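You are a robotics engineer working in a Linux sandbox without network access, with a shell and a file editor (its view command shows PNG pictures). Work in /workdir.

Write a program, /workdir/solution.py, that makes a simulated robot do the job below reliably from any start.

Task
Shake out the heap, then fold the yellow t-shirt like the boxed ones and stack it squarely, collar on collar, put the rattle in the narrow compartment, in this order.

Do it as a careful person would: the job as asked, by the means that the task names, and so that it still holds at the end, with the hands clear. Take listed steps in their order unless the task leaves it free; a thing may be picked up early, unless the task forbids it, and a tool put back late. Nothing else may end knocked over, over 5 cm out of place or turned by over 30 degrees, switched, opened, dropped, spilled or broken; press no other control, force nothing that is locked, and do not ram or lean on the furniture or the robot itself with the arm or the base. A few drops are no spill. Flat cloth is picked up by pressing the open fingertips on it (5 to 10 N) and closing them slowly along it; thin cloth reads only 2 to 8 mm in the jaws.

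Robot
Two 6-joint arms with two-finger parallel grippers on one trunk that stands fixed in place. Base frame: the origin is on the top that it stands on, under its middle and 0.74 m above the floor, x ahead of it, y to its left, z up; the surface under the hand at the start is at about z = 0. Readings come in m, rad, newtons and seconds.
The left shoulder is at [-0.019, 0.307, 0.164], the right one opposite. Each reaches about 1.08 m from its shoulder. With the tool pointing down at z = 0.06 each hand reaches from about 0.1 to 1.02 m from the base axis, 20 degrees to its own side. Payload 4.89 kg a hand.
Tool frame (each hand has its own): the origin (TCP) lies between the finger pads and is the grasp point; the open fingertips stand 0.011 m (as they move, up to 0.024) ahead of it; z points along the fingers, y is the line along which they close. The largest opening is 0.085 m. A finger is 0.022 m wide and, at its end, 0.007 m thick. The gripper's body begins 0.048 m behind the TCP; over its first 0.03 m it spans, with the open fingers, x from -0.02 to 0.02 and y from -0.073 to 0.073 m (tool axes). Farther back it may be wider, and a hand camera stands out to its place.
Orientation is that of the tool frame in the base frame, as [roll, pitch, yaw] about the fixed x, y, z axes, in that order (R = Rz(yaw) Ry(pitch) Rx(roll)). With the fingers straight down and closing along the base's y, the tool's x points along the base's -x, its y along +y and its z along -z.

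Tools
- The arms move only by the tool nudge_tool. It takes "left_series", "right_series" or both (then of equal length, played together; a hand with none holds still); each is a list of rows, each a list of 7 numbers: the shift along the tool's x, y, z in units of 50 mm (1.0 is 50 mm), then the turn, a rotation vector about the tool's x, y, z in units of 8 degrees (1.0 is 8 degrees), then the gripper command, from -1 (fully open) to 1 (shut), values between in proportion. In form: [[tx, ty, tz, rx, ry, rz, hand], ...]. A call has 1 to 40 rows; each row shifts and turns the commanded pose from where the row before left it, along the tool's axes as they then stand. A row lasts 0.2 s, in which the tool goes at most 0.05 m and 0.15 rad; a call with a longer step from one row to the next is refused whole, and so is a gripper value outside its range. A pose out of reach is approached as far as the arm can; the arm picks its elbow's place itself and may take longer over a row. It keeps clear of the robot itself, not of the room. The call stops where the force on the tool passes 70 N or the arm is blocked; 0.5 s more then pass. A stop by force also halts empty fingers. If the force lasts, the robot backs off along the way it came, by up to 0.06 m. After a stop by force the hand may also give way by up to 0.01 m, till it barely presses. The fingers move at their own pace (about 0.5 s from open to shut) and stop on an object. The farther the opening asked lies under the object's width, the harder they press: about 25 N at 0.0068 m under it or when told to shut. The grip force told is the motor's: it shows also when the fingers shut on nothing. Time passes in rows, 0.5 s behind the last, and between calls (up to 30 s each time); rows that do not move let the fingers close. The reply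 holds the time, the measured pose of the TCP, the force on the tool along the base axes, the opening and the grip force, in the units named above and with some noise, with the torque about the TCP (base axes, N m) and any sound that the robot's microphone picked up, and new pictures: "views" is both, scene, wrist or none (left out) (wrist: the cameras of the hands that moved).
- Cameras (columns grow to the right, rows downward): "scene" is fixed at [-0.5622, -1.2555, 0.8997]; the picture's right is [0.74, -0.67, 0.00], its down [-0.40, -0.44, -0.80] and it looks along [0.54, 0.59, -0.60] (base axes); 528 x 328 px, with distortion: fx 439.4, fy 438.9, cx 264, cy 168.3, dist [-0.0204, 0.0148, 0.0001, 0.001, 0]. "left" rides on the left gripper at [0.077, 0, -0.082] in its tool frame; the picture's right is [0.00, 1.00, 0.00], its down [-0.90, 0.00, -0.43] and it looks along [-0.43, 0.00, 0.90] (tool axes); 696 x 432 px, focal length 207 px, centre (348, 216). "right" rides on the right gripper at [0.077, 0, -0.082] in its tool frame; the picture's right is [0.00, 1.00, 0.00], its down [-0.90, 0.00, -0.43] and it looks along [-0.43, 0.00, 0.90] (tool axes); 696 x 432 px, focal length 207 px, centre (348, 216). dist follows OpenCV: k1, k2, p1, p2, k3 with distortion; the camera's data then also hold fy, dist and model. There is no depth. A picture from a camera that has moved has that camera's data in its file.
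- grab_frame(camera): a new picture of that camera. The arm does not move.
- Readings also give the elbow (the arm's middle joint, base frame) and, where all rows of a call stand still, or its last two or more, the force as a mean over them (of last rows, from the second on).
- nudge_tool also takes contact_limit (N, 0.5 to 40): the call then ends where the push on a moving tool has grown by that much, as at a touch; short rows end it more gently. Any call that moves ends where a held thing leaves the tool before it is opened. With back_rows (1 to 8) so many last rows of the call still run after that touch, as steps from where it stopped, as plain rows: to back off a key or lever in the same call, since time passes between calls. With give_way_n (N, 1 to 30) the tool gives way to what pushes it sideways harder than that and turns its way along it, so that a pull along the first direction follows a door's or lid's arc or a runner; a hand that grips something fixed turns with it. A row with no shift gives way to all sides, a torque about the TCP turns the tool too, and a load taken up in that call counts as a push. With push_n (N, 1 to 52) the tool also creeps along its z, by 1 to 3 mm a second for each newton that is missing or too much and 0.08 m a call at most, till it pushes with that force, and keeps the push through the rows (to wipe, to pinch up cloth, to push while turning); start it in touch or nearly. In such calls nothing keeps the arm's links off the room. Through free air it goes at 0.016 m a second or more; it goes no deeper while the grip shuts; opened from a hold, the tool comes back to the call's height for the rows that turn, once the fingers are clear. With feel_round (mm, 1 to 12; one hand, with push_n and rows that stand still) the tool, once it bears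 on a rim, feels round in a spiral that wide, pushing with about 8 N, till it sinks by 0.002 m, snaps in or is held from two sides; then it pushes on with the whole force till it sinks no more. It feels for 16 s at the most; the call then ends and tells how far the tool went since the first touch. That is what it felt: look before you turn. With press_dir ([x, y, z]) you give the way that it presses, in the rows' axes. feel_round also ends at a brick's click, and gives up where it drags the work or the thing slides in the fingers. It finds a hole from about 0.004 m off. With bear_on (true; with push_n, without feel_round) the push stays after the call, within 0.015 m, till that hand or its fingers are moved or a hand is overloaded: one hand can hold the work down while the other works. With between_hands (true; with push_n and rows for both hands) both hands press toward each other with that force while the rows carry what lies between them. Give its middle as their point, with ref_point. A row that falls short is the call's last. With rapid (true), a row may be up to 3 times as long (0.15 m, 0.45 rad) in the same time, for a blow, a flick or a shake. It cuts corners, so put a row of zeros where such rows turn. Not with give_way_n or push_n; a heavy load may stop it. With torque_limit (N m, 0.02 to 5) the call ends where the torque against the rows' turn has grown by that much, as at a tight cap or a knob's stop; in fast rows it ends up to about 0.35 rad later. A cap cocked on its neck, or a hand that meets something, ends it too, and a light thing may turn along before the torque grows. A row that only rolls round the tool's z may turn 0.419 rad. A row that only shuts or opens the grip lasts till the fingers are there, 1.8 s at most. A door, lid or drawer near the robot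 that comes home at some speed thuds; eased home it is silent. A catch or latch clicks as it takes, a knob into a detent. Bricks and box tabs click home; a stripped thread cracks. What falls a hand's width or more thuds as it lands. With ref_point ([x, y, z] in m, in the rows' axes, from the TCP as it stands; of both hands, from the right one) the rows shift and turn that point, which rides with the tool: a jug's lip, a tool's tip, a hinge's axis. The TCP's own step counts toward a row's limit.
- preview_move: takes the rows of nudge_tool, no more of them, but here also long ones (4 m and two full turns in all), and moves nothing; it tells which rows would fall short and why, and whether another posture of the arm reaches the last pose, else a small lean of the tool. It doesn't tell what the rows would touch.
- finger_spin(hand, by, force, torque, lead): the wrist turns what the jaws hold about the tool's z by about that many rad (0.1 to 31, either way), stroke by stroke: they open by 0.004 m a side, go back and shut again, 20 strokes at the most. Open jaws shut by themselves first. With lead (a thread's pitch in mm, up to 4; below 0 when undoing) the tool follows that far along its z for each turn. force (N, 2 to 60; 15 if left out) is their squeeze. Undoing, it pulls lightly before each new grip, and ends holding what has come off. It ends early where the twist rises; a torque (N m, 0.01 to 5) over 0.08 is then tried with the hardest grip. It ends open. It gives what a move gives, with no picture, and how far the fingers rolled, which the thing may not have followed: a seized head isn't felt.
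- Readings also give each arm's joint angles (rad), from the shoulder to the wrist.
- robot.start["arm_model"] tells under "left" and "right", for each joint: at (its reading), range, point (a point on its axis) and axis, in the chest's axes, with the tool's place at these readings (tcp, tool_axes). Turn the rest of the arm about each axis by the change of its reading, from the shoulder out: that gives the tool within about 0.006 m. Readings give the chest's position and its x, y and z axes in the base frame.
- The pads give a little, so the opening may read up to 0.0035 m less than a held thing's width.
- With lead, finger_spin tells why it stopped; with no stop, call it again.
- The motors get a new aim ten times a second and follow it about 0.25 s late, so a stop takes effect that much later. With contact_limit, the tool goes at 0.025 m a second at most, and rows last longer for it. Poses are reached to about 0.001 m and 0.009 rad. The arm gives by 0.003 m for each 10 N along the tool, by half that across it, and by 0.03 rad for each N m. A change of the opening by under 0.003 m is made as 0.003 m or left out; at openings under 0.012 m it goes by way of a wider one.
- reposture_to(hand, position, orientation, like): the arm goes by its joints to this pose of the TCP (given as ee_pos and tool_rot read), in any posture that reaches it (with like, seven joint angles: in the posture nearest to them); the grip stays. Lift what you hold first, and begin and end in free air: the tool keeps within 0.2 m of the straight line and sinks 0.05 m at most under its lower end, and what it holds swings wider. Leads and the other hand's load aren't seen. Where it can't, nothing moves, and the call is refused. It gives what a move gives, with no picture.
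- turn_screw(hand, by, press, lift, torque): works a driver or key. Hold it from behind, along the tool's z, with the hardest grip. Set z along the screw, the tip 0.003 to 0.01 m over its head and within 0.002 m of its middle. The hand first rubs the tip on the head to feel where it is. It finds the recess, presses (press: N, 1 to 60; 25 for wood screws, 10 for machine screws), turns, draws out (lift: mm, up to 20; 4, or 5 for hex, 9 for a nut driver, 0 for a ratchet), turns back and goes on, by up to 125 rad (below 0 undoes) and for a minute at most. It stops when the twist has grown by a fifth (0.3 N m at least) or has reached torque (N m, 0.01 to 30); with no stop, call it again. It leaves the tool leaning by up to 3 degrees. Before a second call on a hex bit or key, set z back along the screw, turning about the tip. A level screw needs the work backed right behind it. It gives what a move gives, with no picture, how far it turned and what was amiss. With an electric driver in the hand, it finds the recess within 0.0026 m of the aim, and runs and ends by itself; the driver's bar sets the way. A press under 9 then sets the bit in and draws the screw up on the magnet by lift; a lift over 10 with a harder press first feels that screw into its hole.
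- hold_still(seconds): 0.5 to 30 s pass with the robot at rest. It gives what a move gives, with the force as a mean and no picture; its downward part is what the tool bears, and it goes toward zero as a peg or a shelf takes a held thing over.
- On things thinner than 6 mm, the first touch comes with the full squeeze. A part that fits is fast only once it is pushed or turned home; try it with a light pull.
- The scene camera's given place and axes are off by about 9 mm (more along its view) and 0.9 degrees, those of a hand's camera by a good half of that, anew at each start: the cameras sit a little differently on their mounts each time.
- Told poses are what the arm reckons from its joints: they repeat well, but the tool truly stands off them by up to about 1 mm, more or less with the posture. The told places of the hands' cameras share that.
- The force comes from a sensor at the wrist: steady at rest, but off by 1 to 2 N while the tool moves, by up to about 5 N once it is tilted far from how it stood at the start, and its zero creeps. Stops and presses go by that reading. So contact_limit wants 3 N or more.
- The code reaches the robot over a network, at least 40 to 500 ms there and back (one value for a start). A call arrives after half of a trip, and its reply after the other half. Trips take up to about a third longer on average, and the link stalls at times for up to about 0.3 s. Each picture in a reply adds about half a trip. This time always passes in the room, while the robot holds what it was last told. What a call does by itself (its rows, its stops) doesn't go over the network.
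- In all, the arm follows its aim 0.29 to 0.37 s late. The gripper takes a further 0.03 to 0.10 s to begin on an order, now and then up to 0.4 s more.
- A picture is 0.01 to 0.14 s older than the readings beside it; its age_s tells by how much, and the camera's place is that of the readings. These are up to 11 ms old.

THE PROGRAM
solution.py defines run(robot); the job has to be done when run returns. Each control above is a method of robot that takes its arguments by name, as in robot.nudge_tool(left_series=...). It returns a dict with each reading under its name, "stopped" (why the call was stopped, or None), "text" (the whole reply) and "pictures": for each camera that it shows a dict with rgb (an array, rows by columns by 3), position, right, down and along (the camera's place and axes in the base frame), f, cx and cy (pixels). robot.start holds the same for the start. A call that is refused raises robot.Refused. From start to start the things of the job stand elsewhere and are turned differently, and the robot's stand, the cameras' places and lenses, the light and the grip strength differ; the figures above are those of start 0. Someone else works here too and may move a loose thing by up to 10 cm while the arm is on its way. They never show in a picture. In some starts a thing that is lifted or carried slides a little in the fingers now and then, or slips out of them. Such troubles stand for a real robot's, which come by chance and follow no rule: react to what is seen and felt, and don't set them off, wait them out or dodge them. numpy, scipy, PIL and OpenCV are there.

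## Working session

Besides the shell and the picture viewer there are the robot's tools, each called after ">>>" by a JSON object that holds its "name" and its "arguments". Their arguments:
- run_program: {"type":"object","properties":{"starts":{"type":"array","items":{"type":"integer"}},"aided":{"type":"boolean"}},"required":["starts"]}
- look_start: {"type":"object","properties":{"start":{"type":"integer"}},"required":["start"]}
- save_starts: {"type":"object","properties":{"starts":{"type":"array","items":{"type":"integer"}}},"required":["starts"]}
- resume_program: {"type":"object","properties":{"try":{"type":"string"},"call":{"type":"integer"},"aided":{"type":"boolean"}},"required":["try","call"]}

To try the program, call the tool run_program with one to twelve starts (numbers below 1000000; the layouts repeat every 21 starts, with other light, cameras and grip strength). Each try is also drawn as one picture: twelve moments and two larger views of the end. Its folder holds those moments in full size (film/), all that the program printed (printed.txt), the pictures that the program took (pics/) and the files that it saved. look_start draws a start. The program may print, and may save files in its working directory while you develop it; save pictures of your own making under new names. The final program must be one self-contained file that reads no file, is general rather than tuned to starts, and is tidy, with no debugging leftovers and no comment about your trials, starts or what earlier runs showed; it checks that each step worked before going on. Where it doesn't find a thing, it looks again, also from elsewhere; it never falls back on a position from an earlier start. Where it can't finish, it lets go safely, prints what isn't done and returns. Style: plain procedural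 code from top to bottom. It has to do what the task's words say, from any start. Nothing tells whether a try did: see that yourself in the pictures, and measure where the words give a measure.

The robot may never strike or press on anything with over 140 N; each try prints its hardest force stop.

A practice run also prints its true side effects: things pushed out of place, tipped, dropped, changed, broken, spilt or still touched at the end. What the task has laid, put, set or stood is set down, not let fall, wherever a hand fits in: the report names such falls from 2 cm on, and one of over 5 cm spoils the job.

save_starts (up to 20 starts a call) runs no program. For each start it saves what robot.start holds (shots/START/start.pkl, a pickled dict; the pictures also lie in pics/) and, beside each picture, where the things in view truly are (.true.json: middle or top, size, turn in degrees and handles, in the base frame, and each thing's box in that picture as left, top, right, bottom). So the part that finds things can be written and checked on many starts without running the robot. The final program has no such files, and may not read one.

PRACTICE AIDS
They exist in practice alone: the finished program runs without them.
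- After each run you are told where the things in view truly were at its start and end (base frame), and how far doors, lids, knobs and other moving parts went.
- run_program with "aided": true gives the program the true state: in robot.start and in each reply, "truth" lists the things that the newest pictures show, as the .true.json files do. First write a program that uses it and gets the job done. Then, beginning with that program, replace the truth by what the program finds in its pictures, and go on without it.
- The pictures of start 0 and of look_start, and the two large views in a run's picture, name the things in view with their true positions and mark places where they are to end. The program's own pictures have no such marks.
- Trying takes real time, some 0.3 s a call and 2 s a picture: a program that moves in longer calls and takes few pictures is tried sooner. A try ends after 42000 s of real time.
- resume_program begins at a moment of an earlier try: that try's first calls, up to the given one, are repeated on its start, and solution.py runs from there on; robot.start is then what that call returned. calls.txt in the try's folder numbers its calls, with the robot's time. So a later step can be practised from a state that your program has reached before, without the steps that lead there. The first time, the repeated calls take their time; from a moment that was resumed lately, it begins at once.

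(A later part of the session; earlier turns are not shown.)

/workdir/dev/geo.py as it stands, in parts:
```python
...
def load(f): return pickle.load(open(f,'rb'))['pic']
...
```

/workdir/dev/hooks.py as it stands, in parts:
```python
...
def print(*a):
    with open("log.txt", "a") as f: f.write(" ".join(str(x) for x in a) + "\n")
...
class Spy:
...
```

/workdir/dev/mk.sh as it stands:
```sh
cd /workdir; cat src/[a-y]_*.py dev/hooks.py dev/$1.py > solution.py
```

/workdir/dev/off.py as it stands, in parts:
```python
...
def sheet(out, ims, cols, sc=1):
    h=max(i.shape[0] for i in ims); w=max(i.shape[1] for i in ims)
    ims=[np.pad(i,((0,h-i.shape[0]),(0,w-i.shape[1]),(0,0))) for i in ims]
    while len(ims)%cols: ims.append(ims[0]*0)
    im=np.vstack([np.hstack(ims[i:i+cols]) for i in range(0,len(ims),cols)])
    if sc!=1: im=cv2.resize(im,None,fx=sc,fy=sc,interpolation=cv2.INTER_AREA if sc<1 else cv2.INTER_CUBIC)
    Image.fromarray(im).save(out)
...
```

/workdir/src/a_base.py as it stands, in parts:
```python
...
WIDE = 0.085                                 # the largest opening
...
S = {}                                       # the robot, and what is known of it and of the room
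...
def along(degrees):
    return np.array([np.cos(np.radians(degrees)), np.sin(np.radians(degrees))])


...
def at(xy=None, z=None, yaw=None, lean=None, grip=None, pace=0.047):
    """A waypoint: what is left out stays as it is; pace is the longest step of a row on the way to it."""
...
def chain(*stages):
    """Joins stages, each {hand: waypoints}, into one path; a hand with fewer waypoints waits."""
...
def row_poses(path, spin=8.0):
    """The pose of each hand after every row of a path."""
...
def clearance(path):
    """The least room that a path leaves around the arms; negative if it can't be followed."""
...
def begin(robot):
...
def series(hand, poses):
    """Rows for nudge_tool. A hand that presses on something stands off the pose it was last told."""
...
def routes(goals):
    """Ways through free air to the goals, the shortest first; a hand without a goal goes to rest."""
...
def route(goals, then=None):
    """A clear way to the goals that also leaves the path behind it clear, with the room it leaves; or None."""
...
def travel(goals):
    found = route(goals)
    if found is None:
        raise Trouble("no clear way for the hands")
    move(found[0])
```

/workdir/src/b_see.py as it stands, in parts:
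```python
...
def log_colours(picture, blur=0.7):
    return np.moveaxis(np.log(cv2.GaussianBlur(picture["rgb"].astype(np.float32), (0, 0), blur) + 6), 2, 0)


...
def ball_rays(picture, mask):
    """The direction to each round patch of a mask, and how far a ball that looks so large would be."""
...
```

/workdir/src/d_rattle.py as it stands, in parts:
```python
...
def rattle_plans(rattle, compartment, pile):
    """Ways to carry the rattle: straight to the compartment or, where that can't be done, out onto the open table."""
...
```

>>> {"name": "run_program", "arguments": {"starts": [106,107,111,112,115,116,117,118,120,121,122,125], "aided": true}}

```text
start 106: the program ran to its end; ended at 72 s after 30 calls; force stops 0; side effects: none; picture: runs/016_start106/film.png
truly, at the start (base frame, m): yellow t-shirt middle [0.552, -0.71, 0.028], its own corners (two of the hem, then the upper outer ends) [[0.496, -0.676, 0.002], [0.499, -0.768, 0.002], [0.522, -0.802, 0.001], [0.532, -0.619, 0.001]], the middle of its top edge [0.642, -0.757, 0.002], 20% lying open; rattle middle [0.03, 0.112, 0.016], turned -144.0 degrees; narrow compartment top [0.007, -0.677, 0.004], turned -100.0 degrees; light switch rocker middle [0.684, -0.85, 0.403], turned to 7.0 degrees (shut -7.0, open 7.0); folded red t-shirt middle [0.177, -0.708, 0.035], turned -99.0 degrees; folded green t-shirt middle [0.183, -0.715, 0.014], turned -100.0 degrees; keepsake box middle [0.142, -0.7, 0.015], turned -100.0 degrees
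truly, at the end (base frame, m): yellow t-shirt middle [0.552, -0.71, 0.028], its own corners (two of the hem, then the upper outer ends) [[0.496, -0.676, 0.002], [0.499, -0.768, 0.002], [0.522, -0.802, 0.001], [0.532, -0.619, 0.001]], the middle of its top edge [0.642, -0.757, 0.002], 20% lying open; rattle middle [0.017, -0.66, 0.02], turned -100.0 degrees; narrow compartment top [0.007, -0.677, 0.004], turned -100.0 degrees; folded red t-shirt middle [0.177, -0.708, 0.035], turned -99.0 degrees; folded green t-shirt middle [0.183, -0.715, 0.014], turned -100.0 degrees; keepsake box middle [0.142, -0.7, 0.015], turned -100.0 degrees
truly, parts that move: light switch rocker turns from -7 (shut) to 7 (open) degrees: 7 at the start, 7 to 7 on the way, 7 at the end

start 107: the program ran to its end; ended at 68 s after 29 calls; force stops 0; side effects: none; picture: runs/016_start107/film.png
truly, at the start (base frame, m): yellow t-shirt middle [0.553, -0.654, 0.028], its own corners (two of the hem, then the upper outer ends) [[0.49, -0.635, 0.002], [0.519, -0.723, 0.002], [0.549, -0.75, 0.001], [0.51, -0.571, 0.001]], the middle of its top edge [0.653, -0.674, 0.002], 20% lying open; rattle middle [0.047, 0.137, 0.016], turned -155.0 degrees; narrow compartment top [0.067, -0.681, 0.004], turned -91.0 degrees; folded red t-shirt middle [0.24, -0.688, 0.035], turned -91.0 degrees; folded green t-shirt middle [0.247, -0.688, 0.014], turned -92.0 degrees; keepsake box middle [0.205, -0.685, 0.015], turned -91.0 degrees
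truly, at the end (base frame, m): yellow t-shirt middle [0.553, -0.654, 0.028], its own corners (two of the hem, then the upper outer ends) [[0.49, -0.635, 0.002], [0.519, -0.723, 0.002], [0.549, -0.75, 0.001], [0.51, -0.571, 0.001]], the middle of its top edge [0.653, -0.674, 0.002], 20% lying open; rattle middle [0.073, -0.676, 0.02], turned -91.0 degrees; narrow compartment top [0.067, -0.681, 0.004], turned -91.0 degrees; folded red t-shirt middle [0.24, -0.688, 0.035], turned -91.0 degrees; folded green t-shirt middle [0.247, -0.688, 0.014], turned -92.0 degrees; keepsake box middle [0.205, -0.685, 0.015], turned -91.0 degrees
truly, parts that move: light switch rocker turns from -7 (shut) to 7 (open) degrees: 7 at the start, 7 to 7 on the way, 7 at the end

start 111: the program ran to its end; ended at 83 s after 31 calls; force stops 0; side effects: none; picture: runs/016_start111/film.png
truly, at the start (base frame, m): yellow t-shirt middle [0.483, -0.837, 0.028], its own corners (two of the hem, then the upper outer ends) [[0.417, -0.841, 0.002], [0.473, -0.914, 0.002], [0.51, -0.93, 0.001], [0.414, -0.774, 0.001]], the middle of its top edge [0.584, -0.824, 0.002], 20% lying open; rattle middle [0.006, -0.093, 0.016], turned 16.0 degrees; narrow compartment top [0.037, -0.811, 0.004], turned -83.0 degrees
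truly, at the end (base frame, m): yellow t-shirt middle [0.483, -0.837, 0.028], its own corners (two of the hem, then the upper outer ends) [[0.417, -0.841, 0.002], [0.473, -0.914, 0.002], [0.51, -0.93, 0.001], [0.414, -0.774, 0.001]], the middle of its top edge [0.584, -0.824, 0.002], 20% lying open; rattle middle [0.036, -0.789, 0.02], turned -83.0 degrees; narrow compartment top [0.037, -0.811, 0.004], turned -83.0 degrees

start 112: the program ran to its end; ended at 62 s after 17 calls; force stops 0; side effects: none; picture: runs/016_start112/film.png
truly, at the start (base frame, m): yellow t-shirt middle [0.504, -0.648, 0.028], its own corners (two of the hem, then the upper outer ends) [[0.439, -0.64, 0.002], [0.481, -0.722, 0.002], [0.515, -0.743, 0.001], [0.447, -0.573, 0.001]], the middle of its top edge [0.605, -0.652, 0.002], 20% lying open; rattle middle [0.013, 0.085, 0.016], turned 178.0 degrees; narrow compartment top [-0.011, -0.714, 0.004], turned -77.0 degrees; folded red t-shirt middle [0.158, -0.677, 0.035], turned -76.0 degrees; folded green t-shirt middle [0.166, -0.668, 0.014], turned -78.0 degrees; keepsake box middle [0.123, -0.683, 0.015], turned -77.0 degrees
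truly, at the end (base frame, m): yellow t-shirt middle [0.504, -0.648, 0.028], its own corners (two of the hem, then the upper outer ends) [[0.439, -0.64, 0.002], [0.481, -0.722, 0.002], [0.515, -0.743, 0.001], [0.447, -0.573, 0.001]], the middle of its top edge [0.605, -0.652, 0.002], 20% lying open; rattle middle [0.013, 0.085, 0.016], turned 178.0 degrees; narrow compartment top [-0.011, -0.714, 0.004], turned -77.0 degrees
truly, parts that move: light switch rocker turns from -7 (shut) to 7 (open) degrees: 7 at the start, 7 to 7 on the way, 7 at the end

start 115: the program ran to its end; ended at 57 s after 28 calls; force stops 0; side effects: none; picture: runs/016_start115/film.png
truly, at the start (base frame, m): yellow t-shirt middle [0.56, -0.681, 0.028], its own corners (two of the hem, then the upper outer ends) [[0.5, -0.655, 0.002], [0.516, -0.745, 0.002], [0.542, -0.776, 0.001], [0.528, -0.593, 0.001]], the middle of its top edge [0.656, -0.716, 0.002], 20% lying open; rattle middle [0.1, 0.11, 0.016], turned -103.0 degrees; narrow compartment top [0.078, -0.667, 0.004], turned -90.0 degrees; folded red t-shirt middle [0.251, -0.669, 0.035], turned -89.0 degrees; folded green t-shirt middle [0.258, -0.667, 0.014], turned -91.0 degrees; keepsake box middle [0.215, -0.667, 0.015], turned -90.0 degrees; toy cube middle [0.077, -0.767, 0.021], turned -78.0 degrees
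truly, at the end (base frame, m): yellow t-shirt middle [0.56, -0.681, 0.028], its own corners (two of the hem, then the upper outer ends) [[0.5, -0.655, 0.002], [0.516, -0.745, 0.002], [0.542, -0.776, 0.001], [0.528, -0.593, 0.001]], the middle of its top edge [0.656, -0.716, 0.002], 20% lying open; rattle middle [0.078, -0.662, 0.02], turned 90.0 degrees; narrow compartment top [0.078, -0.667, 0.004], turned -90.0 degrees; folded red t-shirt middle [0.251, -0.669, 0.035], turned -89.0 degrees; folded green t-shirt middle [0.258, -0.667, 0.014], turned -91.0 degrees; keepsake box middle [0.215, -0.667, 0.015], turned -90.0 degrees

start 116: the program ran to its end; ended at 70 s after 28 calls; force stops 0; side effects: none; picture: runs/016_start116/film.png
truly, at the start (base frame, m): yellow t-shirt middle [0.545, -0.575, 0.028], its own corners (two of the hem, then the upper outer ends) [[0.488, -0.543, 0.002], [0.495, -0.635, 0.002], [0.518, -0.668, 0.001], [0.522, -0.485, 0.001]], the middle of its top edge [0.637, -0.619, 0.002], 20% lying open; rattle middle [0.045, 0.112, 0.016], turned 24.0 degrees; narrow compartment top [0.049, -0.659, 0.004], turned -88.0 degrees; folded red t-shirt middle [0.222, -0.654, 0.035], turned -87.0 degrees; folded green t-shirt middle [0.231, -0.651, 0.014], turned -88.0 degrees; keepsake box middle [0.186, -0.654, 0.015], turned -88.0 degrees
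truly, at the end (base frame, m): yellow t-shirt middle [0.545, -0.575, 0.028], its own corners (two of the hem, then the upper outer ends) [[0.488, -0.543, 0.002], [0.495, -0.635, 0.002], [0.518, -0.668, 0.001], [0.522, -0.485, 0.001]], the middle of its top edge [0.637, -0.619, 0.002], 20% lying open; rattle middle [0.05, -0.639, 0.02], turned -86.0 degrees; narrow compartment top [0.049, -0.659, 0.004], turned -88.0 degrees; folded red t-shirt middle [0.222, -0.654, 0.035], turned -87.0 degrees; folded green t-shirt middle [0.231, -0.651, 0.014], turned -88.0 degrees; keepsake box middle [0.186, -0.654, 0.015], turned -88.0 degrees

start 117: the program ran to its end; ended at 84 s after 38 calls; force stops 0; side effects: none; picture: runs/016_start117/film.png
truly, at the start (base frame, m): yellow t-shirt middle [0.544, -0.663, 0.028], its own corners (two of the hem, then the upper outer ends) [[0.493, -0.622, 0.002], [0.485, -0.713, 0.002], [0.502, -0.75, 0.001], [0.536, -0.57, 0.001]], the middle of its top edge [0.627, -0.721, 0.002], 20% lying open; rattle middle [0.083, -0.029, 0.016], turned -88.0 degrees; narrow compartment top [0.03, -0.743, 0.004], turned -98.0 degrees; folded red t-shirt middle [0.201, -0.768, 0.035], turned -97.0 degrees; folded green t-shirt middle [0.208, -0.773, 0.014], turned -98.0 degrees
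truly, at the end (base frame, m): yellow t-shirt middle [0.544, -0.663, 0.028], its own corners (two of the hem, then the upper outer ends) [[0.493, -0.622, 0.002], [0.485, -0.713, 0.002], [0.502, -0.75, 0.001], [0.536, -0.57, 0.001]], the middle of its top edge [0.627, -0.721, 0.002], 20% lying open; rattle middle [0.032, -0.731, 0.02], turned 83.0 degrees; narrow compartment top [0.03, -0.743, 0.004], turned -98.0 degrees; folded red t-shirt middle [0.201, -0.768, 0.035], turned -97.0 degrees; folded green t-shirt middle [0.208, -0.773, 0.014], turned -98.0 degrees

start 118: the program ran to its end; ended at 65 s after 28 calls; force stops 0; side effects: none; picture: runs/016_start118/film.png
truly, at the start (base frame, m): yellow t-shirt middle [0.494, -0.716, 0.028], its own corners (two of the hem, then the upper outer ends) [[0.428, -0.719, 0.002], [0.483, -0.793, 0.002], [0.521, -0.809, 0.001], [0.426, -0.652, 0.001]], the middle of its top edge [0.595, -0.704, 0.002], 21% lying open; rattle middle [0.107, 0.057, 0.016], turned -63.0 degrees; narrow compartment top [0.056, -0.766, 0.004], turned -80.0 degrees; folded red t-shirt middle [0.226, -0.737, 0.035], turned -79.0 degrees; folded green t-shirt middle [0.235, -0.729, 0.014], turned -81.0 degrees
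truly, at the end (base frame, m): yellow t-shirt middle [0.494, -0.716, 0.028], its own corners (two of the hem, then the upper outer ends) [[0.428, -0.719, 0.002], [0.483, -0.793, 0.002], [0.521, -0.809, 0.001], [0.426, -0.652, 0.001]], the middle of its top edge [0.595, -0.704, 0.002], 21% lying open; rattle middle [0.052, -0.748, 0.02], turned 101.0 degrees; narrow compartment top [0.056, -0.766, 0.004], turned -80.0 degrees; folded red t-shirt middle [0.226, -0.737, 0.035], turned -79.0 degrees; folded green t-shirt middle [0.235, -0.729, 0.014], turned -81.0 degrees; keepsake box middle [0.191, -0.742, 0.015], turned -80.0 degrees
truly, parts that move: light switch rocker turns from -7 (shut) to 7 (open) degrees: 7 at the start, 7 to 7 on the way, 7 at the end

start 120: the program ran to its end; ended at 0 s after 0 calls; force stops 0; side effects: none; picture: runs/016_start120/film.png
truly, at the start (base frame, m): yellow t-shirt middle [0.586, -0.601, 0.028], its own corners (two of the hem, then the upper outer ends) [[0.522, -0.588, 0.002], [0.556, -0.672, 0.002], [0.589, -0.697, 0.001], [0.536, -0.522, 0.001]], the middle of its top edge [0.687, -0.613, 0.002], 20% lying open; rattle middle [0.05, 0.136, 0.016], turned -124.0 degrees; narrow compartment top [0.099, -0.651, 0.004], turned -95.0 degrees
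truly, at the end (base frame, m): yellow t-shirt middle [0.586, -0.601, 0.028], its own corners (two of the hem, then the upper outer ends) [[0.522, -0.588, 0.002], [0.556, -0.672, 0.002], [0.589, -0.697, 0.001], [0.536, -0.522, 0.001]], the middle of its top edge [0.687, -0.613, 0.002], 20% lying open; rattle middle [0.05, 0.136, 0.016], turned -124.0 degrees; narrow compartment top [0.099, -0.651, 0.004], turned -95.0 degrees

start 121: the program ran to its end; ended at 0 s after 0 calls; force stops 0; side effects: none; picture: runs/016_start121/film.png
truly, at the start (base frame, m): yellow t-shirt middle [0.605, -0.745, 0.028], its own corners (two of the hem, then the upper outer ends) [[0.543, -0.725, 0.002], [0.569, -0.813, 0.002], [0.599, -0.841, 0.001], [0.563, -0.661, 0.001]], the middle of its top edge [0.704, -0.768, 0.002], 20% lying open; rattle middle [0.105, -0.037, 0.016], turned 77.0 degrees; narrow compartment top [0.097, -0.65, 0.004], turned -99.0 degrees
truly, at the end (base frame, m): yellow t-shirt middle [0.605, -0.745, 0.028], its own corners (two of the hem, then the upper outer ends) [[0.543, -0.725, 0.002], [0.569, -0.813, 0.002], [0.599, -0.841, 0.001], [0.563, -0.661, 0.001]], the middle of its top edge [0.704, -0.768, 0.002], 20% lying open; rattle middle [0.105, -0.037, 0.016], turned 77.0 degrees; narrow compartment top [0.097, -0.65, 0.004], turned -99.0 degrees

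start 122: the program ran to its end; ended at 57 s after 28 calls; force stops 0; side effects: none; picture: runs/016_start122/film.png
truly, at the start (base frame, m): yellow t-shirt middle [0.589, -0.648, 0.028], its own corners (two of the hem, then the upper outer ends) [[0.523, -0.653, 0.002], [0.58, -0.725, 0.002], [0.618, -0.74, 0.001], [0.519, -0.586, 0.001]], the middle of its top edge [0.689, -0.633, 0.002], 21% lying open; rattle middle [0.096, 0.118, 0.016], turned 56.0 degrees; narrow compartment top [0.035, -0.664, 0.004], turned -87.0 degrees; folded red t-shirt middle [0.208, -0.657, 0.035], turned -86.0 degrees; folded green t-shirt middle [0.217, -0.653, 0.014], turned -88.0 degrees; keepsake box middle [0.172, -0.657, 0.015], turned -87.0 degrees; light switch rocker middle [0.734, -0.8, 0.403], turned to 7.0 degrees (shut -7.0, open 7.0)
truly, at the end (base frame, m): yellow t-shirt middle [0.589, -0.648, 0.028], its own corners (two of the hem, then the upper outer ends) [[0.523, -0.653, 0.002], [0.58, -0.725, 0.002], [0.618, -0.74, 0.001], [0.519, -0.586, 0.001]], the middle of its top edge [0.689, -0.633, 0.002], 21% lying open; rattle middle [0.038, -0.647, 0.02], turned -87.0 degrees; narrow compartment top [0.035, -0.664, 0.004], turned -87.0 degrees; folded red t-shirt middle [0.208, -0.657, 0.035], turned -86.0 degrees; folded green t-shirt middle [0.217, -0.653, 0.014], turned -88.0 degrees; keepsake box middle [0.172, -0.657, 0.015], turned -87.0 degrees
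truly, parts that move: light switch rocker turns from -7 (shut) to 7 (open) degrees: 7 at the start, 7 to 7 on the way, 7 at the end

start 125: the program ran to its end; ended at 38 s after 20 calls; force stops 0; side effects: none; picture: runs/016_start125/film.png
truly, at the start (base frame, m): yellow t-shirt middle [0.468, -0.613, 0.028], its own corners (two of the hem, then the upper outer ends) [[0.415, -0.574, 0.002], [0.413, -0.666, 0.002], [0.432, -0.702, 0.001], [0.455, -0.52, 0.001]], the middle of its top edge [0.555, -0.666, 0.002], 21% lying open; rattle middle [0.059, 0.119, 0.016], turned 170.0 degrees; narrow compartment top [0.051, -0.707, 0.004], turned -95.0 degrees; folded red t-shirt middle [0.223, -0.726, 0.035], turned -95.0 degrees; folded green t-shirt middle [0.23, -0.73, 0.014], turned -96.0 degrees; keepsake box middle [0.188, -0.721, 0.015], turned -95.0 degrees; light switch rocker middle [0.684, -0.85, 0.403], turned to 7.0 degrees (shut -7.0, open 7.0)
truly, at the end (base frame, m): yellow t-shirt middle [0.468, -0.613, 0.028], its own corners (two of the hem, then the upper outer ends) [[0.415, -0.574, 0.002], [0.413, -0.666, 0.002], [0.432, -0.702, 0.001], [0.455, -0.52, 0.001]], the middle of its top edge [0.555, -0.666, 0.002], 21% lying open; rattle middle [0.056, -0.692, 0.02], turned 85.0 degrees; narrow compartment top [0.051, -0.707, 0.004], turned -95.0 degrees; folded red t-shirt middle [0.223, -0.726, 0.035], turned -95.0 degrees; folded green t-shirt middle [0.23, -0.73, 0.014], turned -96.0 degrees; keepsake box middle [0.188, -0.721, 0.015], turned -95.0 degrees
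truly, parts that move: light switch rocker turns from -7 (shut) to 7 (open) degrees: 7 at the start, 7 to 7 on the way, 7 at the end
```

```bash
cd /workdir; for s in 112 120 121 117 106; do echo == $s; cut -c1-220 runs/016_start$s/log.txt; done; grep -h "rattle\|comp \|Trying" runs/016_start{107,111,115,116,118,122,125}/log.txt | cut -c1-200
```

```text
== 112
  1 move  9 rows t=2.7 dt=2.7 real 13 l [0.43  0.27  0.314] w=0.0850 F=[0.3, -0.4, 0.1] r [ 0.46  -0.62   0.314] w=0.0850 F=[-0.1, 0.0, -0.4] 
wall 0.6925
  4 move  8 rows t=6.5 dt=3.8 real 14 l [0.42  0.36  0.224] w=0.0850 F=[0.2, 0.0, 0.7] r [ 0.318 -0.8    0.272] w=0.0850 F=[0.3, 0.0, 0.3] 
  6 move  5 rows t=9.2 dt=2.7 real 12 l [0.42  0.36  0.224] w=0.0850 F=[0.2, -0.1, 0.8] r [ 0.318 -0.68   0.273] w=0.0850 F=[1.1, -0.4, 0.2] 
  p001 pile {'origin': array([ 0.263, -0.648]), 'axis': array([-0.969, -0.248]), 'length': np.float64(0.21835726904282232), 'width': np.float64(0.17680464131896834), 'top': np.float64(0.033000000000000015)} [{'name': 'na
  8 move  8 rows t=12.5 dt=3.3 real 19 l [0.42  0.36  0.224] w=0.0850 F=[0.2, -0.1, 0.6] r [ 0.089 -0.746  0.242] w=0.0850 F=[0.6, -0.3, -0.2] 
  p002 comp {'middle': array([-0.014, -0.694]), 'axis': array([ 0.244, -0.97 ]), 'length': np.float64(0.2160000000000002)} [{'top': [-0.011, -0.714, 0.004], 'yaw': -77.0}]
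 10 move 26 rows t=19.4 dt=6.9 real 30 l [0.42  0.36  0.224] w=0.0850 F=[0.0, -0.1, 0.1] r [ 0.245 -0.06   0.244] w=0.0850 F=[0.5, 0.0, -0.3] 
  p003 rattle (array([0.01 , 0.088, 0.016]), 178) [{'centre': [0.013, 0.085, 0.016], 'yaw': 178.0, 'tilt': 0}]
 12 move 10 rows t=38.0 dt=18.6 real 67 l [0.42  0.36  0.224] w=0.0850 F=[0.1, -0.1, 0.3] r [-0.004  0.111  0.1  ] w=0.0850 F=[1.0, -0.4, 0.4] 
  p004 rattle (array([0.016, 0.085, 0.015]), 179) [{'centre': [0.013, 0.085, 0.016], 'yaw': 178.0, 'tilt': 0}]
 14 move  5 rows t=56.5 dt=18.5 real 64 l [0.42  0.36  0.224] w=0.0850 F=[-0.1, -0.3, 0.4] r [0.001 0.106 0.1  ] w=0.0850 F=[0.8, -0.2, 0.9] 
  p005 rattle (array([0.016, 0.085, 0.015]), 179) [{'centre': [0.013, 0.085, 0.016], 'yaw': 178.0, 'tilt': 0}]
 16 move  5 rows t=58.8 dt=2.3 real 7 r [-0.013  0.095  0.054] w=0.0601 F=[1.2, -0.2, 0.4] 
Trying again: a move ended early: it fell short
 17 move 40 rows t=61.5 dt=2.7 real 11 l [0.42  0.36  0.224] w=0.0850 F=[-0.3, 0.1, 0.4] r [-0.013  0.096  0.247] w=0.0211 F=[0.5, -0.7, -0.2] 
Traceback (most recent call last):
  File "solution.py", line 1151, in put_rattle_away
    rattle = carry_rattle(rattle or see_rattle(), compartment, pile)
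  File "solution.py", line 1127, in carry_rattle
    move({hand: plan["reach"] + [at(grip=plan["width"] - 0.01)]})
    ~~~~^^^^^^^^^^^^^^^^^^^^^^^^^^^^^^^^^^^^^^^^^^^^^^^^^^^^^^^^^
  File "solution.py", line 256, in move
    raise Trouble("a move ended early: %s" % (reply["stopped"] or "it fell short"))
<run_path>.Trouble: a move ended early: it fell short

During handling of the above exception, another exception occurred:

Traceback (most recent call last):
  File "solution.py", line 1222, in run
    put_rattle_away(pile)
    ~~~~~~~~~~~~~~~^^^^^^
  File "solution.py", line 1155, in put_rattle_away
    set_down()
    ~~~~~~~~^^
  File "solution.py", line 786, in set_down
    return move(path)
  File "solution.py", line 256, in move
    raise Trouble("a move ended early: %s" % (reply["stopped"] or "it fell short"))
<run_path>.Trouble: a move ended early: it fell short

== 120
Traceback (most recent call last):
  File "solution.py", line 1220, in run
    pictures = look_from(OVER_SIDES); S["wall"] = find_wall(pictures[0]) - 0.003; print("wall", S["wall"])
  File "solution.py", line 359, in look_from
    travel(poses)
    ~~~~~~^^^^^^^
  File "solution.py", line 293, in travel
    raise Trouble("no clear way for the hands")
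<run_path>.Trouble: no clear way for the hands

== 121
Traceback (most recent call last):
  File "solution.py", line 1220, in run
    pictures = look_from(OVER_SIDES); S["wall"] = find_wall(pictures[0]) - 0.003; print("wall", S["wall"])
  File "solution.py", line 359, in look_from
    travel(poses)
    ~~~~~~^^^^^^^
  File "solution.py", line 293, in travel
    raise Trouble("no clear way for the hands")
<run_path>.Trouble: no clear way for the hands

== 117
  1 move 10 rows t=2.9 dt=2.9 real 13 l [0.429 0.27  0.315] w=0.0853 F=[0.3, 0.3, -0.2] r [ 0.46  -0.62   0.314] w=0.0853 F=[-0.6, 1.0, 0.8] 
wall 0.7374999999999999
  4 move  8 rows t=6.5 dt=3.6 real 12 l [0.42  0.36  0.223] w=0.0853 F=[-0.1, 0.1, -0.1] r [ 0.318 -0.8    0.273] w=0.0853 F=[0.0, 1.0, 0.4] 
  6 move  5 rows t=8.9 dt=2.4 real 8 l [0.42  0.36  0.225] w=0.0853 F=[0.4, -0.1, -0.2] r [ 0.318 -0.68   0.272] w=0.0853 F=[0.9, 0.1, 0.1] 
  p001 pile {'origin': array([ 0.308, -0.782]), 'axis': array([-0.995,  0.104]), 'length': np.float64(0.21641750797378034), 'width': np.float64(0.17571977529830818), 'top': np.float64(0.03700000000000002)} [{'name': 'nar
  8 move  7 rows t=11.9 dt=3.0 real 11 l [0.421 0.359 0.224] w=0.0853 F=[0.2, 0.7, 0.2] r [ 0.129 -0.783  0.243] w=0.0853 F=[0.2, 0.3, 0.5] 
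  p002 comp {'middle': array([ 0.029, -0.734]), 'axis': array([0.128, 0.992]), 'length': np.float64(0.20400000000000018)} [{'top': [0.03, -0.743, 0.004], 'yaw': -98.0}]
 10 move 18 rows t=15.2 dt=3.3 real 12 l [0.419 0.36  0.224] w=0.0853 F=[0.0, 0.9, 0.0] r [ 0.184 -0.444  0.245] w=0.0853 F=[-0.3, -0.4, -0.2] 
Trying again: a move ended early: it fell short
 11 move  2 rows t=16.5 dt=1.3 real 5 l [0.419 0.36  0.224] w=0.0853 F=[0.2, 0.8, -0.1] r [ 0.184 -0.444  0.245] w=0.0853 F=[-0.2, -0.4, -0.1] 
 12 move 11 rows t=18.0 dt=1.5 real 6 l [0.419 0.36  0.224] w=0.0853 F=[0.0, 0.8, 0.0] r [ 0.185 -0.443  0.245] w=0.0853 F=[0.2, -0.5, 0.1] 
Trying again: a move ended early: it fell short
 13 move  2 rows t=19.4 dt=1.4 real 5 l [0.419 0.36  0.224] w=0.0853 F=[0.1, 0.9, 0.1] r [ 0.185 -0.443  0.245] w=0.0853 F=[0.4, -0.6, -0.1] 
 14 move 11 rows t=20.8 dt=1.4 real 6 l [0.419 0.36  0.224] w=0.0853 F=[0.1, 0.9, 0.0] r [ 0.185 -0.44   0.245] w=0.0853 F=[-0.4, 0.3, -0.1] 
Trying again: a move ended early: it fell short
 15 move  2 rows t=22.1 dt=1.3 real 5 l [0.419 0.36  0.224] w=0.0853 F=[-0.1, 1.0, -0.1] r [ 0.185 -0.44   0.244] w=0.0853 F=[-0.4, 0.0, -0.1] 
 16 move 11 rows t=23.5 dt=1.4 real 5 l [0.42  0.36  0.224] w=0.0853 F=[0.2, 0.5, 0.3] r [ 0.185 -0.437  0.244] w=0.0853 F=[0.1, 0.1, 0.0] 
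Trying again: a move ended early: it fell short
 17 move  2 rows t=24.9 dt=1.4 real 6 l [0.42  0.36  0.224] w=0.0853 F=[0.0, 0.5, 0.3] r [ 0.185 -0.437  0.244] w=0.0853 F=[0.3, -0.2, 0.1] 
 18 move 11 rows t=28.1 dt=3.2 real 13 l [0.419 0.359 0.224] w=0.0853 F=[0.3, 0.8, -0.1] r [ 0.247 -0.06   0.242] w=0.0853 F=[0.0, -0.4, -0.2] 
  p003 rattle (array([ 0.083, -0.031,  0.016]), -89) [{'centre': [0.083, -0.029, 0.016], 'yaw': -88.0, 'tilt': 0}]
 20 move 15 rows t=38.2 dt=10.1 real 33 l [0.42  0.36  0.225] w=0.0853 F=[-0.4, 0.4, -0.2] r [ 0.085 -0.093  0.102] w=0.0853 F=[-1.3, 1.4, 2.3] 
  p004 rattle (array([ 0.083, -0.029,  0.016]), -89) [{'centre': [0.083, -0.029, 0.016], 'yaw': -88.0, 'tilt': 0}]
 22 move  5 rows t=41.3 dt=3.1 real 10 r [ 0.085 -0.073  0.03 ] w=0.0319 F=[-0.2, 1.7, 2.3] 
 23 move 11 rows t=44.4 dt=3.1 real 18 r [ 0.335 -0.105  0.042] w=0.0319 F=[-1.1, 0.7, 1.3] 
 24 move  8 rows t=46.5 dt=2.1 real 12 r [ 0.331 -0.103  0.03 ] w=0.0315 F=[-0.5, 1.3, 2.5] stopped in row 6 (right hand): the force on the tool changed by as much as was asked; the commanded pose now l
 25 move  6 rows t=49.2 dt=2.7 real 12 r [ 0.35  -0.135  0.166] w=0.0504 F=[-1.0, 0.9, 1.0] 
 26 move 11 rows t=52.4 dt=3.2 real 12 l [0.42  0.36  0.224] w=0.0853 F=[-0.6, 0.3, -0.4] r [ 0.248 -0.06   0.242] w=0.0848 F=[1.4, 0.2, 0.2] 
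  p005 rattle (array([ 0.31 , -0.068,  0.016]), -59) [{'centre': [0.308, -0.065, 0.016], 'yaw': -58.0, 'tilt': 0}]
 28 move 19 rows t=57.8 dt=5.4 real 20 l [0.42  0.359 0.223] w=0.0853 F=[-0.9, 0.3, -0.1] r [ 0.309 -0.068  0.105] w=0.0848 F=[-0.9, 0.3, 0.9] 
  p006 rattle (array([ 0.307, -0.062,  0.015]), -59) [{'centre': [0.308, -0.065, 0.016], 'yaw': -58.0, 'tilt': 0}]
 30 move  5 rows t=60.4 dt=2.6 real 10 l [0.42  0.36  0.224] w=0.0853 F=[0.3, 0.5, -0.5] r [ 0.308 -0.063  0.105] w=0.0848 F=[-0.3, 0.4, 0.3] 
  p007 rattle (array([ 0.308, -0.062,  0.016]), -59) [{'centre': [0.308, -0.065, 0.016], 'yaw': -58.0, 'tilt': 0}]
 32 move  5 rows t=63.5 dt=3.1 real 13 r [ 0.307 -0.062  0.031] w=0.0137 F=[-0.1, 0.5, 0.6] 
 33 move 38 rows t=72.1 dt=8.6 real 48 r [ 0.024 -0.734  0.046] w=0.0137 F=[-0.8, 0.1, 0.8] 
 34 move  8 rows t=74.0 dt=1.9 real 13 r [ 0.026 -0.734  0.035] w=0.0137 F=[-0.9, 0.2, 1.3] stopped in row 6 (right hand): the force on the tool changed by as much as was asked; the commanded pose now l
 35 move  6 rows t=76.4 dt=2.4 real 13 r [-0.004 -0.729  0.171] w=0.0304 F=[-0.8, 0.1, 1.2] 
 36 move 15 rows t=80.4 dt=4.0 real 19 l [0.42  0.36  0.224] w=0.0853 F=[0.3, 1.5, -0.5] r [ 0.129 -0.784  0.243] w=0.0853 F=[-0.3, 0.6, 0.4] 
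  p008 rattle (array([ 0.032, -0.731,  0.016]), 82) [{'centre': [0.032, -0.731, 0.02], 'yaw': 83.0, 'tilt': 0}]
DONE
 38 move 12 rows t=84.3 dt=3.9 real 15 l [0.42  0.36  0.224] w=0.0853 F=[0.5, 1.1, -0.4] r [ 0.421 -0.44   0.223] w=0.0853 F=[-0.6, 0.4, 0.0] 
== 106
  1 move  9 rows t=2.5 dt=2.5 real 12 l [0.429 0.269 0.314] w=0.0853 F=[0.1, -0.8, 0.0] r [ 0.46  -0.62   0.314] w=0.0853 F=[-0.5, -0.4, 0.0] 
wall 0.691
  4 move  8 rows t=5.1 dt=2.6 real 10 l [0.42  0.36  0.224] w=0.0853 F=[-0.2, -0.3, -0.1] r [ 0.318 -0.8    0.273] w=0.0853 F=[0.4, 0.1, 0.1] 
  6 move  5 rows t=6.9 dt=1.8 real 8 l [0.42  0.36  0.224] w=0.0853 F=[-0.1, 0.2, 0.3] r [ 0.318 -0.68   0.272] w=0.0853 F=[0.5, -0.7, 0.1] 
  p001 pile {'origin': array([ 0.285, -0.724]), 'axis': array([-0.989,  0.146]), 'length': np.float64(0.2158188286945072), 'width': np.float64(0.17527473611965694), 'top': np.float64(0.03700000000000002)} [{'name': 'narr
  8 move  7 rows t=9.2 dt=2.3 real 9 l [0.42  0.36  0.223] w=0.0853 F=[-0.1, -0.2, 0.0] r [ 0.108 -0.714  0.243] w=0.0853 F=[0.5, -0.2, 0.0] 
  p002 comp {'middle': array([ 0.011, -0.66 ]), 'axis': array([0.167, 0.986]), 'length': np.float64(0.2160000000000002)} [{'top': [0.007, -0.677, 0.004], 'yaw': -100.0}]
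 10 move 25 rows t=15.1 dt=5.9 real 24 l [0.42  0.36  0.224] w=0.0853 F=[0.2, -0.3, 0.5] r [ 0.246 -0.06   0.242] w=0.0853 F=[0.5, -0.3, 0.0] 
  p003 rattle (array([0.032, 0.112, 0.016]), -146) [{'centre': [0.03, 0.112, 0.016], 'yaw': -144.0, 'tilt': 0}]
 12 move 31 rows t=26.9 dt=11.8 real 44 l [0.419 0.361 0.224] w=0.0853 F=[-0.1, -0.7, -0.2] r [0.063 0.108 0.101] w=0.0853 F=[-0.6, 0.3, 0.0] 
  p004 rattle (array([0.025, 0.11 , 0.015]), -145) [{'centre': [0.03, 0.112, 0.016], 'yaw': -144.0, 'tilt': 0}]
 14 move  5 rows t=32.0 dt=5.1 real 19 l [0.42  0.36  0.223] w=0.0853 F=[0.0, 0.2, -0.1] r [0.057 0.105 0.1  ] w=0.0853 F=[0.4, 0.3, 0.5] 
  p005 rattle (array([0.025, 0.11 , 0.016]), -145) [{'centre': [0.03, 0.112, 0.016], 'yaw': -144.0, 'tilt': 0}]
 16 move  5 rows t=34.4 dt=2.4 real 10 r [0.03  0.109 0.03 ] w=0.0139 F=[-0.5, 0.1, 1.1] 
 17 move 29 rows t=40.9 dt=6.5 real 32 r [ 0.32  -0.104  0.041] w=0.0136 F=[-0.5, -1.2, 0.4] 
 18 move  8 rows t=42.7 dt=1.8 real 9 r [ 0.326 -0.102  0.03 ] w=0.0136 F=[0.2, -0.2, 1.2] stopped in row 6 (right hand): the force on the tool changed by as much as was asked; the commanded pose now l
 19 move  6 rows t=44.8 dt=2.1 real 10 r [ 0.277 -0.117  0.161] w=0.0303 F=[-0.2, -0.6, -0.1] 
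 20 move 12 rows t=47.9 dt=3.1 real 12 l [0.42  0.36  0.224] w=0.0853 F=[-0.3, 0.2, -0.2] r [ 0.249 -0.06   0.243] w=0.0853 F=[0.5, -0.4, -0.7] 
  p006 rattle (array([ 0.33 , -0.106,  0.016]), 60) [{'centre': [0.327, -0.106, 0.016], 'yaw': 60.0, 'tilt': 0}]
 22 move 12 rows t=51.2 dt=3.3 real 12 l [0.42  0.36  0.224] w=0.0853 F=[-0.3, 0.2, -0.2] r [ 0.33  -0.105  0.105] w=0.0853 F=[0.3, 0.0, 0.8] 
  p007 rattle (array([ 0.329, -0.102,  0.016]), 60) [{'centre': [0.327, -0.106, 0.016], 'yaw': 60.0, 'tilt': 0}]
 24 move  5 rows t=53.6 dt=2.4 real 10 r [ 0.33  -0.105  0.03 ] w=0.0136 F=[-0.3, -0.1, 0.8] 
 25 move 33 rows t=60.9 dt=7.3 real 41 r [ 0.006 -0.658  0.046] w=0.0136 F=[-0.1, -0.3, 0.5] 
 26 move  8 rows t=62.7 dt=1.8 real 12 r [ 0.009 -0.66   0.034] w=0.0136 F=[-0.1, -0.4, 2.0] stopped in row 6 (right hand): the force on the tool changed by as much as was asked; the commanded pose now l
 27 move  6 rows t=64.8 dt=2.1 real 12 r [-0.022 -0.655  0.171] w=0.0303 F=[-0.3, -0.5, -0.1] 
 28 move 16 rows t=68.8 dt=4.0 real 15 l [0.42  0.36  0.224] w=0.0853 F=[0.1, -0.4, -0.4] r [ 0.109 -0.714  0.243] w=0.0853 F=[-0.3, 0.3, 0.0] 
  p008 rattle (array([ 0.018, -0.659,  0.016]), -100) [{'centre': [0.017, -0.66, 0.02], 'yaw': -100.0, 'tilt': 0}]
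DONE
 30 move 12 rows t=72.0 dt=3.2 real 13 l [0.421 0.36  0.224] w=0.0853 F=[-0.4, -0.4, -0.8] r [ 0.419 -0.439  0.223] w=0.0853 F=[-0.6, -0.5, -0.1] 
  p002 comp {'middle': array([ 0.069, -0.676]), 'axis': array([0.013, 1.   ]), 'length': np.float64(0.19200000000000017)} [{'top': [0.067, -0.681, 0.004], 'yaw': -91.0}]
  p003 rattle (array([0.049, 0.135, 0.016]), -155) [{'centre': [0.047, 0.137, 0.016], 'yaw': -155.0, 'tilt': 0}]
  p004 rattle (array([0.043, 0.136, 0.016]), -155) [{'centre': [0.047, 0.137, 0.016], 'yaw': -155.0, 'tilt': 0}]
  p005 rattle (array([0.043, 0.137, 0.015]), -155) [{'centre': [0.047, 0.137, 0.016], 'yaw': -155.0, 'tilt': 0}]
Trying again: a move ended early: stopped in row 23 (right hand): the held thing left the tool; the commanded pose is now the measured one
  p006 rattle (array([ 0.253, -0.039,  0.016]), 80) [{'centre': [0.251, -0.038, 0.016], 'yaw': 80.0, 'tilt': 180}]
  p007 rattle (array([ 0.252, -0.035,  0.016]), 79) [{'centre': [0.251, -0.038, 0.016], 'yaw': 80.0, 'tilt': 180}]
  p008 rattle (array([ 0.075, -0.675,  0.016]), -90) [{'centre': [0.073, -0.676, 0.02], 'yaw': -91.0, 'tilt': 180}]
  p002 comp {'middle': array([ 0.033, -0.792]), 'axis': array([ 0.118, -0.993]), 'length': np.float64(0.2100000000000002)} [{'top': [0.037, -0.811, 0.004], 'yaw': -83.0}]
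  p003 rattle (array([ 0.002, -0.097,  0.016]), 16) [{'centre': [0.006, -0.093, 0.016], 'yaw': 16.0, 'tilt': 0}]
  p004 rattle (array([ 0.008, -0.093,  0.015]), 16) [{'centre': [0.006, -0.093, 0.016], 'yaw': 16.0, 'tilt': 0}]
  p005 rattle (array([ 0.008, -0.093,  0.015]), 16) [{'centre': [0.006, -0.093, 0.016], 'yaw': 16.0, 'tilt': 0}]
Trying again: a move ended early: it fell short
  p006 rattle (array([-0.02 , -0.114,  0.016]), 15) [{'centre': [-0.015, -0.112, 0.016], 'yaw': 15.0, 'tilt': 0}]
  p007 rattle (array([-0.013, -0.112,  0.016]), 15) [{'centre': [-0.015, -0.112, 0.016], 'yaw': 15.0, 'tilt': 0}]
  p008 rattle (array([-0.013, -0.112,  0.015]), 15) [{'centre': [-0.015, -0.112, 0.016], 'yaw': 15.0, 'tilt': 0}]
  p009 rattle (array([ 0.035, -0.79 ,  0.016]), -83) [{'centre': [0.036, -0.789, 0.02], 'yaw': -83.0, 'tilt': 0}]
  p002 comp {'middle': array([ 0.074, -0.66 ]), 'axis': array([ 0., -1.]), 'length': np.float64(0.18600000000000017)} [{'top': [0.078, -0.667, 0.004], 'yaw': -90.0}]
  p003 rattle (array([0.101, 0.113, 0.016]), -104) [{'centre': [0.1, 0.11, 0.016], 'yaw': -103.0, 'tilt': 0}]
  p004 rattle (array([0.101, 0.112, 0.015]), -103) [{'centre': [0.1, 0.11, 0.016], 'yaw': -103.0, 'tilt': 0}]
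  p005 rattle (array([ 0.333, -0.096,  0.016]), -120) [{'centre': [0.332, -0.098, 0.016], 'yaw': -120.0, 'tilt': 45}]
  p006 rattle (array([ 0.332, -0.097,  0.016]), -119) [{'centre': [0.332, -0.098, 0.016], 'yaw': -120.0, 'tilt': 45}]
  p007 rattle (array([ 0.076, -0.734,  0.016]), -92) [{'centre': [0.078, -0.662, 0.02], 'yaw': 90.0, 'tilt': 45}]
  p002 comp {'middle': array([ 0.047, -0.642]), 'axis': array([ 0.058, -0.998]), 'length': np.float64(0.2100000000000002)} [{'top': [0.049, -0.659, 0.004], 'yaw': -88.0}]
  p003 rattle (array([0.044, 0.113, 0.015]), 25) [{'centre': [0.045, 0.112, 0.016], 'yaw': 24.0, 'tilt': 0}]
  p004 rattle (array([0.045, 0.113, 0.016]), 24) [{'centre': [0.045, 0.112, 0.016], 'yaw': 24.0, 'tilt': 0}]
  p005 rattle (array([ 0.333, -0.097,  0.016]), 25) [{'centre': [0.331, -0.099, 0.016], 'yaw': 25.0, 'tilt': 0}]
  p006 rattle (array([ 0.334, -0.098,  0.015]), 25) [{'centre': [0.331, -0.099, 0.016], 'yaw': 25.0, 'tilt': 0}]
  p007 rattle (array([ 0.05 , -0.637,  0.016]), -86) [{'centre': [0.05, -0.639, 0.02], 'yaw': -86.0, 'tilt': 0}]
  p002 comp {'middle': array([ 0.05 , -0.747]), 'axis': array([ 0.182, -0.983]), 'length': np.float64(0.2100000000000002)} [{'top': [0.056, -0.766, 0.004], 'yaw': -80.0}]
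  p003 rattle (array([0.106, 0.056, 0.016]), -63) [{'centre': [0.107, 0.057, 0.016], 'yaw': -63.0, 'tilt': 0}]
  p004 rattle (array([0.107, 0.058, 0.015]), -64) [{'centre': [0.107, 0.057, 0.016], 'yaw': -63.0, 'tilt': 0}]
Trying again: the rattle slipped from the fingers
  p005 rattle (array([0.147, 0.059, 0.016]), -65) [{'centre': [0.147, 0.06, 0.016], 'yaw': -65.0, 'tilt': 0}]
  p006 rattle (array([0.147, 0.061, 0.016]), -65) [{'centre': [0.147, 0.06, 0.016], 'yaw': -65.0, 'tilt': 0}]
  p007 rattle (array([ 0.052, -0.747,  0.016]), 102) [{'centre': [0.052, -0.748, 0.02], 'yaw': 101.0, 'tilt': 0}]
  p002 comp {'middle': array([ 0.034, -0.647]), 'axis': array([ 0.054, -0.999]), 'length': np.float64(0.2160000000000002)} [{'top': [0.035, -0.664, 0.004], 'yaw': -87.0}]
Trying again: a move ended early: it fell short
  p003 rattle None [{'centre': [0.096, 0.118, 0.016], 'yaw': 56.0, 'tilt': 0}]
  p004 rattle None [{'centre': [0.096, 0.118, 0.016], 'yaw': 56.0, 'tilt': 0}]
  p005 rattle None [{'centre': [0.096, 0.118, 0.016], 'yaw': 56.0, 'tilt': 0}]
  p006 rattle (array([0.098, 0.118, 0.016]), 57) [{'centre': [0.096, 0.118, 0.016], 'yaw': 56.0, 'tilt': 0}]
  p007 rattle (array([0.097, 0.121, 0.016]), 56) [{'centre': [0.096, 0.118, 0.016], 'yaw': 56.0, 'tilt': 0}]
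  p008 rattle (array([ 0.039, -0.646,  0.016]), -87) [{'centre': [0.038, -0.647, 0.02], 'yaw': -87.0, 'tilt': 0}]
  p002 comp {'middle': array([ 0.053, -0.69 ]), 'axis': array([0.085, 0.996]), 'length': np.float64(0.20400000000000018)} [{'top': [0.051, -0.707, 0.004], 'yaw': -95.0}]
  p003 rattle (array([0.058, 0.119, 0.016]), 169) [{'centre': [0.059, 0.119, 0.016], 'yaw': 170.0, 'tilt': 0}]
  p004 rattle (array([0.06 , 0.119, 0.015]), 170) [{'centre': [0.059, 0.119, 0.016], 'yaw': 170.0, 'tilt': 0}]
  p005 rattle (array([ 0.057, -0.689,  0.016]), 85) [{'centre': [0.056, -0.692, 0.02], 'yaw': 85.0, 'tilt': 0}]
```

```bash
cd /workdir; cat > dev/e8.py <<'EOF'
def pv(path):
    rows = row_poses(path); n = len(next(iter(rows.values()))); k = -(-n // 40)
    idx = list(range(n))[::-k][::-1]
    t0 = time.time()
    r = S["robot"].preview_move(**{h + "_series": series(h, [rows[h][i] for i in idx]) for h in rows})
    print("PREVIEW", n, "rows, room %.3f real %.1f" % (clearance(path), time.time() - t0), {k: v for k, v in r.items() if k != "pictures"})
    for h in rows: print(h, np.array([rows[h][i][:6] for i in idx])[::3])
def run(robot):
    begin(Spy(robot)); S["wall"] = 0.74
    try:
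        travel({"right": at((0.125, -0.783), 0.22, 0, (-15, 0), WIDE)})
        pv(next(routes({"right": at((0.24, -0.06), 0.22, 0, (-20, 0), WIDE)})))
        pv({"right": [at((0.4, -0.5))]})
        travel({"right": at((0.42, -0.44), 0.22, 0, (-20, 0), WIDE)})
        travel({"right": at((0.24, -0.06), 0.22, 0, (-20, 0), WIDE)})
        rattle = {"middle": np.array([0.016, 0.085, 0.0155]), "axis": along(179)}
        pile = {'origin': np.array([ 0.263, -0.648]), 'axis': np.array([-0.969, -0.248]), 'length': 0.218}
        comp = {'middle': np.array([-0.014, -0.694]), 'axis': np.array([ 0.244, -0.97 ]), 'length': 0.216}
        n = 0
        for plan in rattle_plans(rattle, comp, pile):
            hand = plan["hand"]
            found = route({hand: plan["hover"]}, {hand: plan["reach"] + plan["carry"]})
            if found:
                print(hand, plan["width"], plan["reach"][-1]); pv(chain(found[0], {hand: plan["reach"] + plan["carry"]})); n += 1
                if n > 11: break
    except Exception:
        print(traceback.format_exc())
EOF
sh dev/mk.sh e8; python - <<'EOF'
exec(open('/workdir/dev/off.py').read())
ims=[]
for f in ['runs/016_start122/p003_rattle.pkl','runs/016_start122/p004_rattle.pkl','runs/016_start122/p005_rattle.pkl','runs/016_start115/p007_rattle.pkl']:
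    p=pickle.load(open(f,'rb'))['pic']; red,green,blue=log_colours(p); im=p['rgb'].copy()
    rosy, warm = [tint - np.median(tint[p["free"] > 0]) for tint in (red + blue - 2 * green, red - green)]
    print(ball_rays(p,(rosy > 0.25) & (warm > 0.15) & (red > np.log(45))),ball_rays(p,(warm < -0.25) & (green > np.log(35))))
    m=im.copy(); m[(rosy > 0.25) & (warm > 0.15) & (red > np.log(45))]=(255,0,255); m[(warm < -0.25) & (green > np.log(35))]=(0,255,0); ims+=[im,m]
sheet('v/a.png',ims,2,0.8)
EOF
```

```text
[(array([ 0.325,  0.12 , -0.938]), np.float64(0.04786743583835615))] [(array([-0.167, -0.213, -0.963]), np.float64(0.3105179139105793)), (array([-0.033, -0.212, -0.977]), np.float64(0.9774695075947926)), (array([ 0.192,  0.475, -0.859]), np.float64(0.3379592343983567)), (array([ 0.373, -0.248, -0.894]), np.float64(0.46023980945284315))]
[(array([ 0.332,  0.328, -0.885]), np.float64(0.053339576519528885))] [(array([-0.111,  0.912, -0.395]), np.float64(0.3173158673087153)), (array([-0.248,  0.335, -0.909]), np.float64(0.2452334463870608)), (array([-0.134,  0.613, -0.778]), np.float64(0.3697674313095978)), (array([-0.14 ,  0.047, -0.989]), np.float64(0.3025784937920141)), (array([ 0.216,  0.615, -0.758]), np.float64(0.33938239381211355))]
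[(array([ 0.153,  0.126, -0.98 ]), np.float64(0.045140074017709204))] [(array([-0.374,  0.773, -0.512]), np.float64(0.6719357432871571)), (array([-0.341, -0.202, -0.918]), np.float64(0.333580546552501)), (array([-0.232,  0.402, -0.886]), np.float64(1.249464902262118)), (array([ 0.109,  0.48 , -0.87 ]), np.float64(0.3216854342762814)), (array([ 0.448, -0.224, -0.865]), np.float64(0.44522588111496453)), (array([ 0.532,  0.074, -0.843]), np.float64(0.20615819141389763))]
[(array([-0.147, -0.007, -0.989]), np.float64(0.3233902616894985)), (array([ 0.34 ,  0.074, -0.938]), np.float64(0.049808488619391425)), (array([ 0.101,  0.803, -0.588]), np.float64(1.0914851649084045))] [(array([-0.299,  0.787, -0.54 ]), np.float64(1.009588925945173)), (array([-0.252,  0.252, -0.934]), np.float64(0.3743237047813615)), (array([-0.152,  0.447, -0.881]), np.float64(0.5073099262566525)), (array([-0.151, -0.222, -0.963]), np.float64(0.3331767082805018)), (array([-0.143,  0.225, -0.964]), np.float64(0.3424223866580321)), (array([-0.025,  0.445, -0.895]), np.float64(0.8319234941651257)), (array([-0.023,  0.052, -0.998]), np.float64(1.0266206791083823)), (array([ 0.331, -0.279, -0.902]), np.float64(0.7981216617883464)), (array([ 0.282,  0.746, -0.603]), np.float64(1.6999517549171526))]
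```

>>> {"name": "run_program", "arguments": {"starts": [112], "aided": true}}

```text
start 112: the program ran to its end; ended at 34 s after 17 calls; force stops 0; side effects: none; picture: runs/017_start112/film.png
truly, at the start (base frame, m): yellow t-shirt middle [0.504, -0.648, 0.028], its own corners (two of the hem, then the upper outer ends) [[0.439, -0.64, 0.002], [0.481, -0.722, 0.002], [0.515, -0.743, 0.001], [0.447, -0.573, 0.001]], the middle of its top edge [0.605, -0.652, 0.002], 20% lying open; rattle middle [0.013, 0.085, 0.016], turned 178.0 degrees; narrow compartment top [-0.011, -0.714, 0.004], turned -77.0 degrees; folded red t-shirt middle [0.158, -0.677, 0.035], turned -76.0 degrees; folded green t-shirt middle [0.166, -0.668, 0.014], turned -78.0 degrees; keepsake box middle [0.123, -0.683, 0.015], turned -77.0 degrees
truly, at the end (base frame, m): yellow t-shirt middle [0.504, -0.648, 0.028], its own corners (two of the hem, then the upper outer ends) [[0.439, -0.64, 0.002], [0.481, -0.722, 0.002], [0.515, -0.743, 0.001], [0.447, -0.573, 0.001]], the middle of its top edge [0.605, -0.652, 0.002], 20% lying open; rattle middle [0.013, 0.085, 0.016], turned 178.0 degrees; narrow compartment top [-0.011, -0.714, 0.004], turned -77.0 degrees
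```

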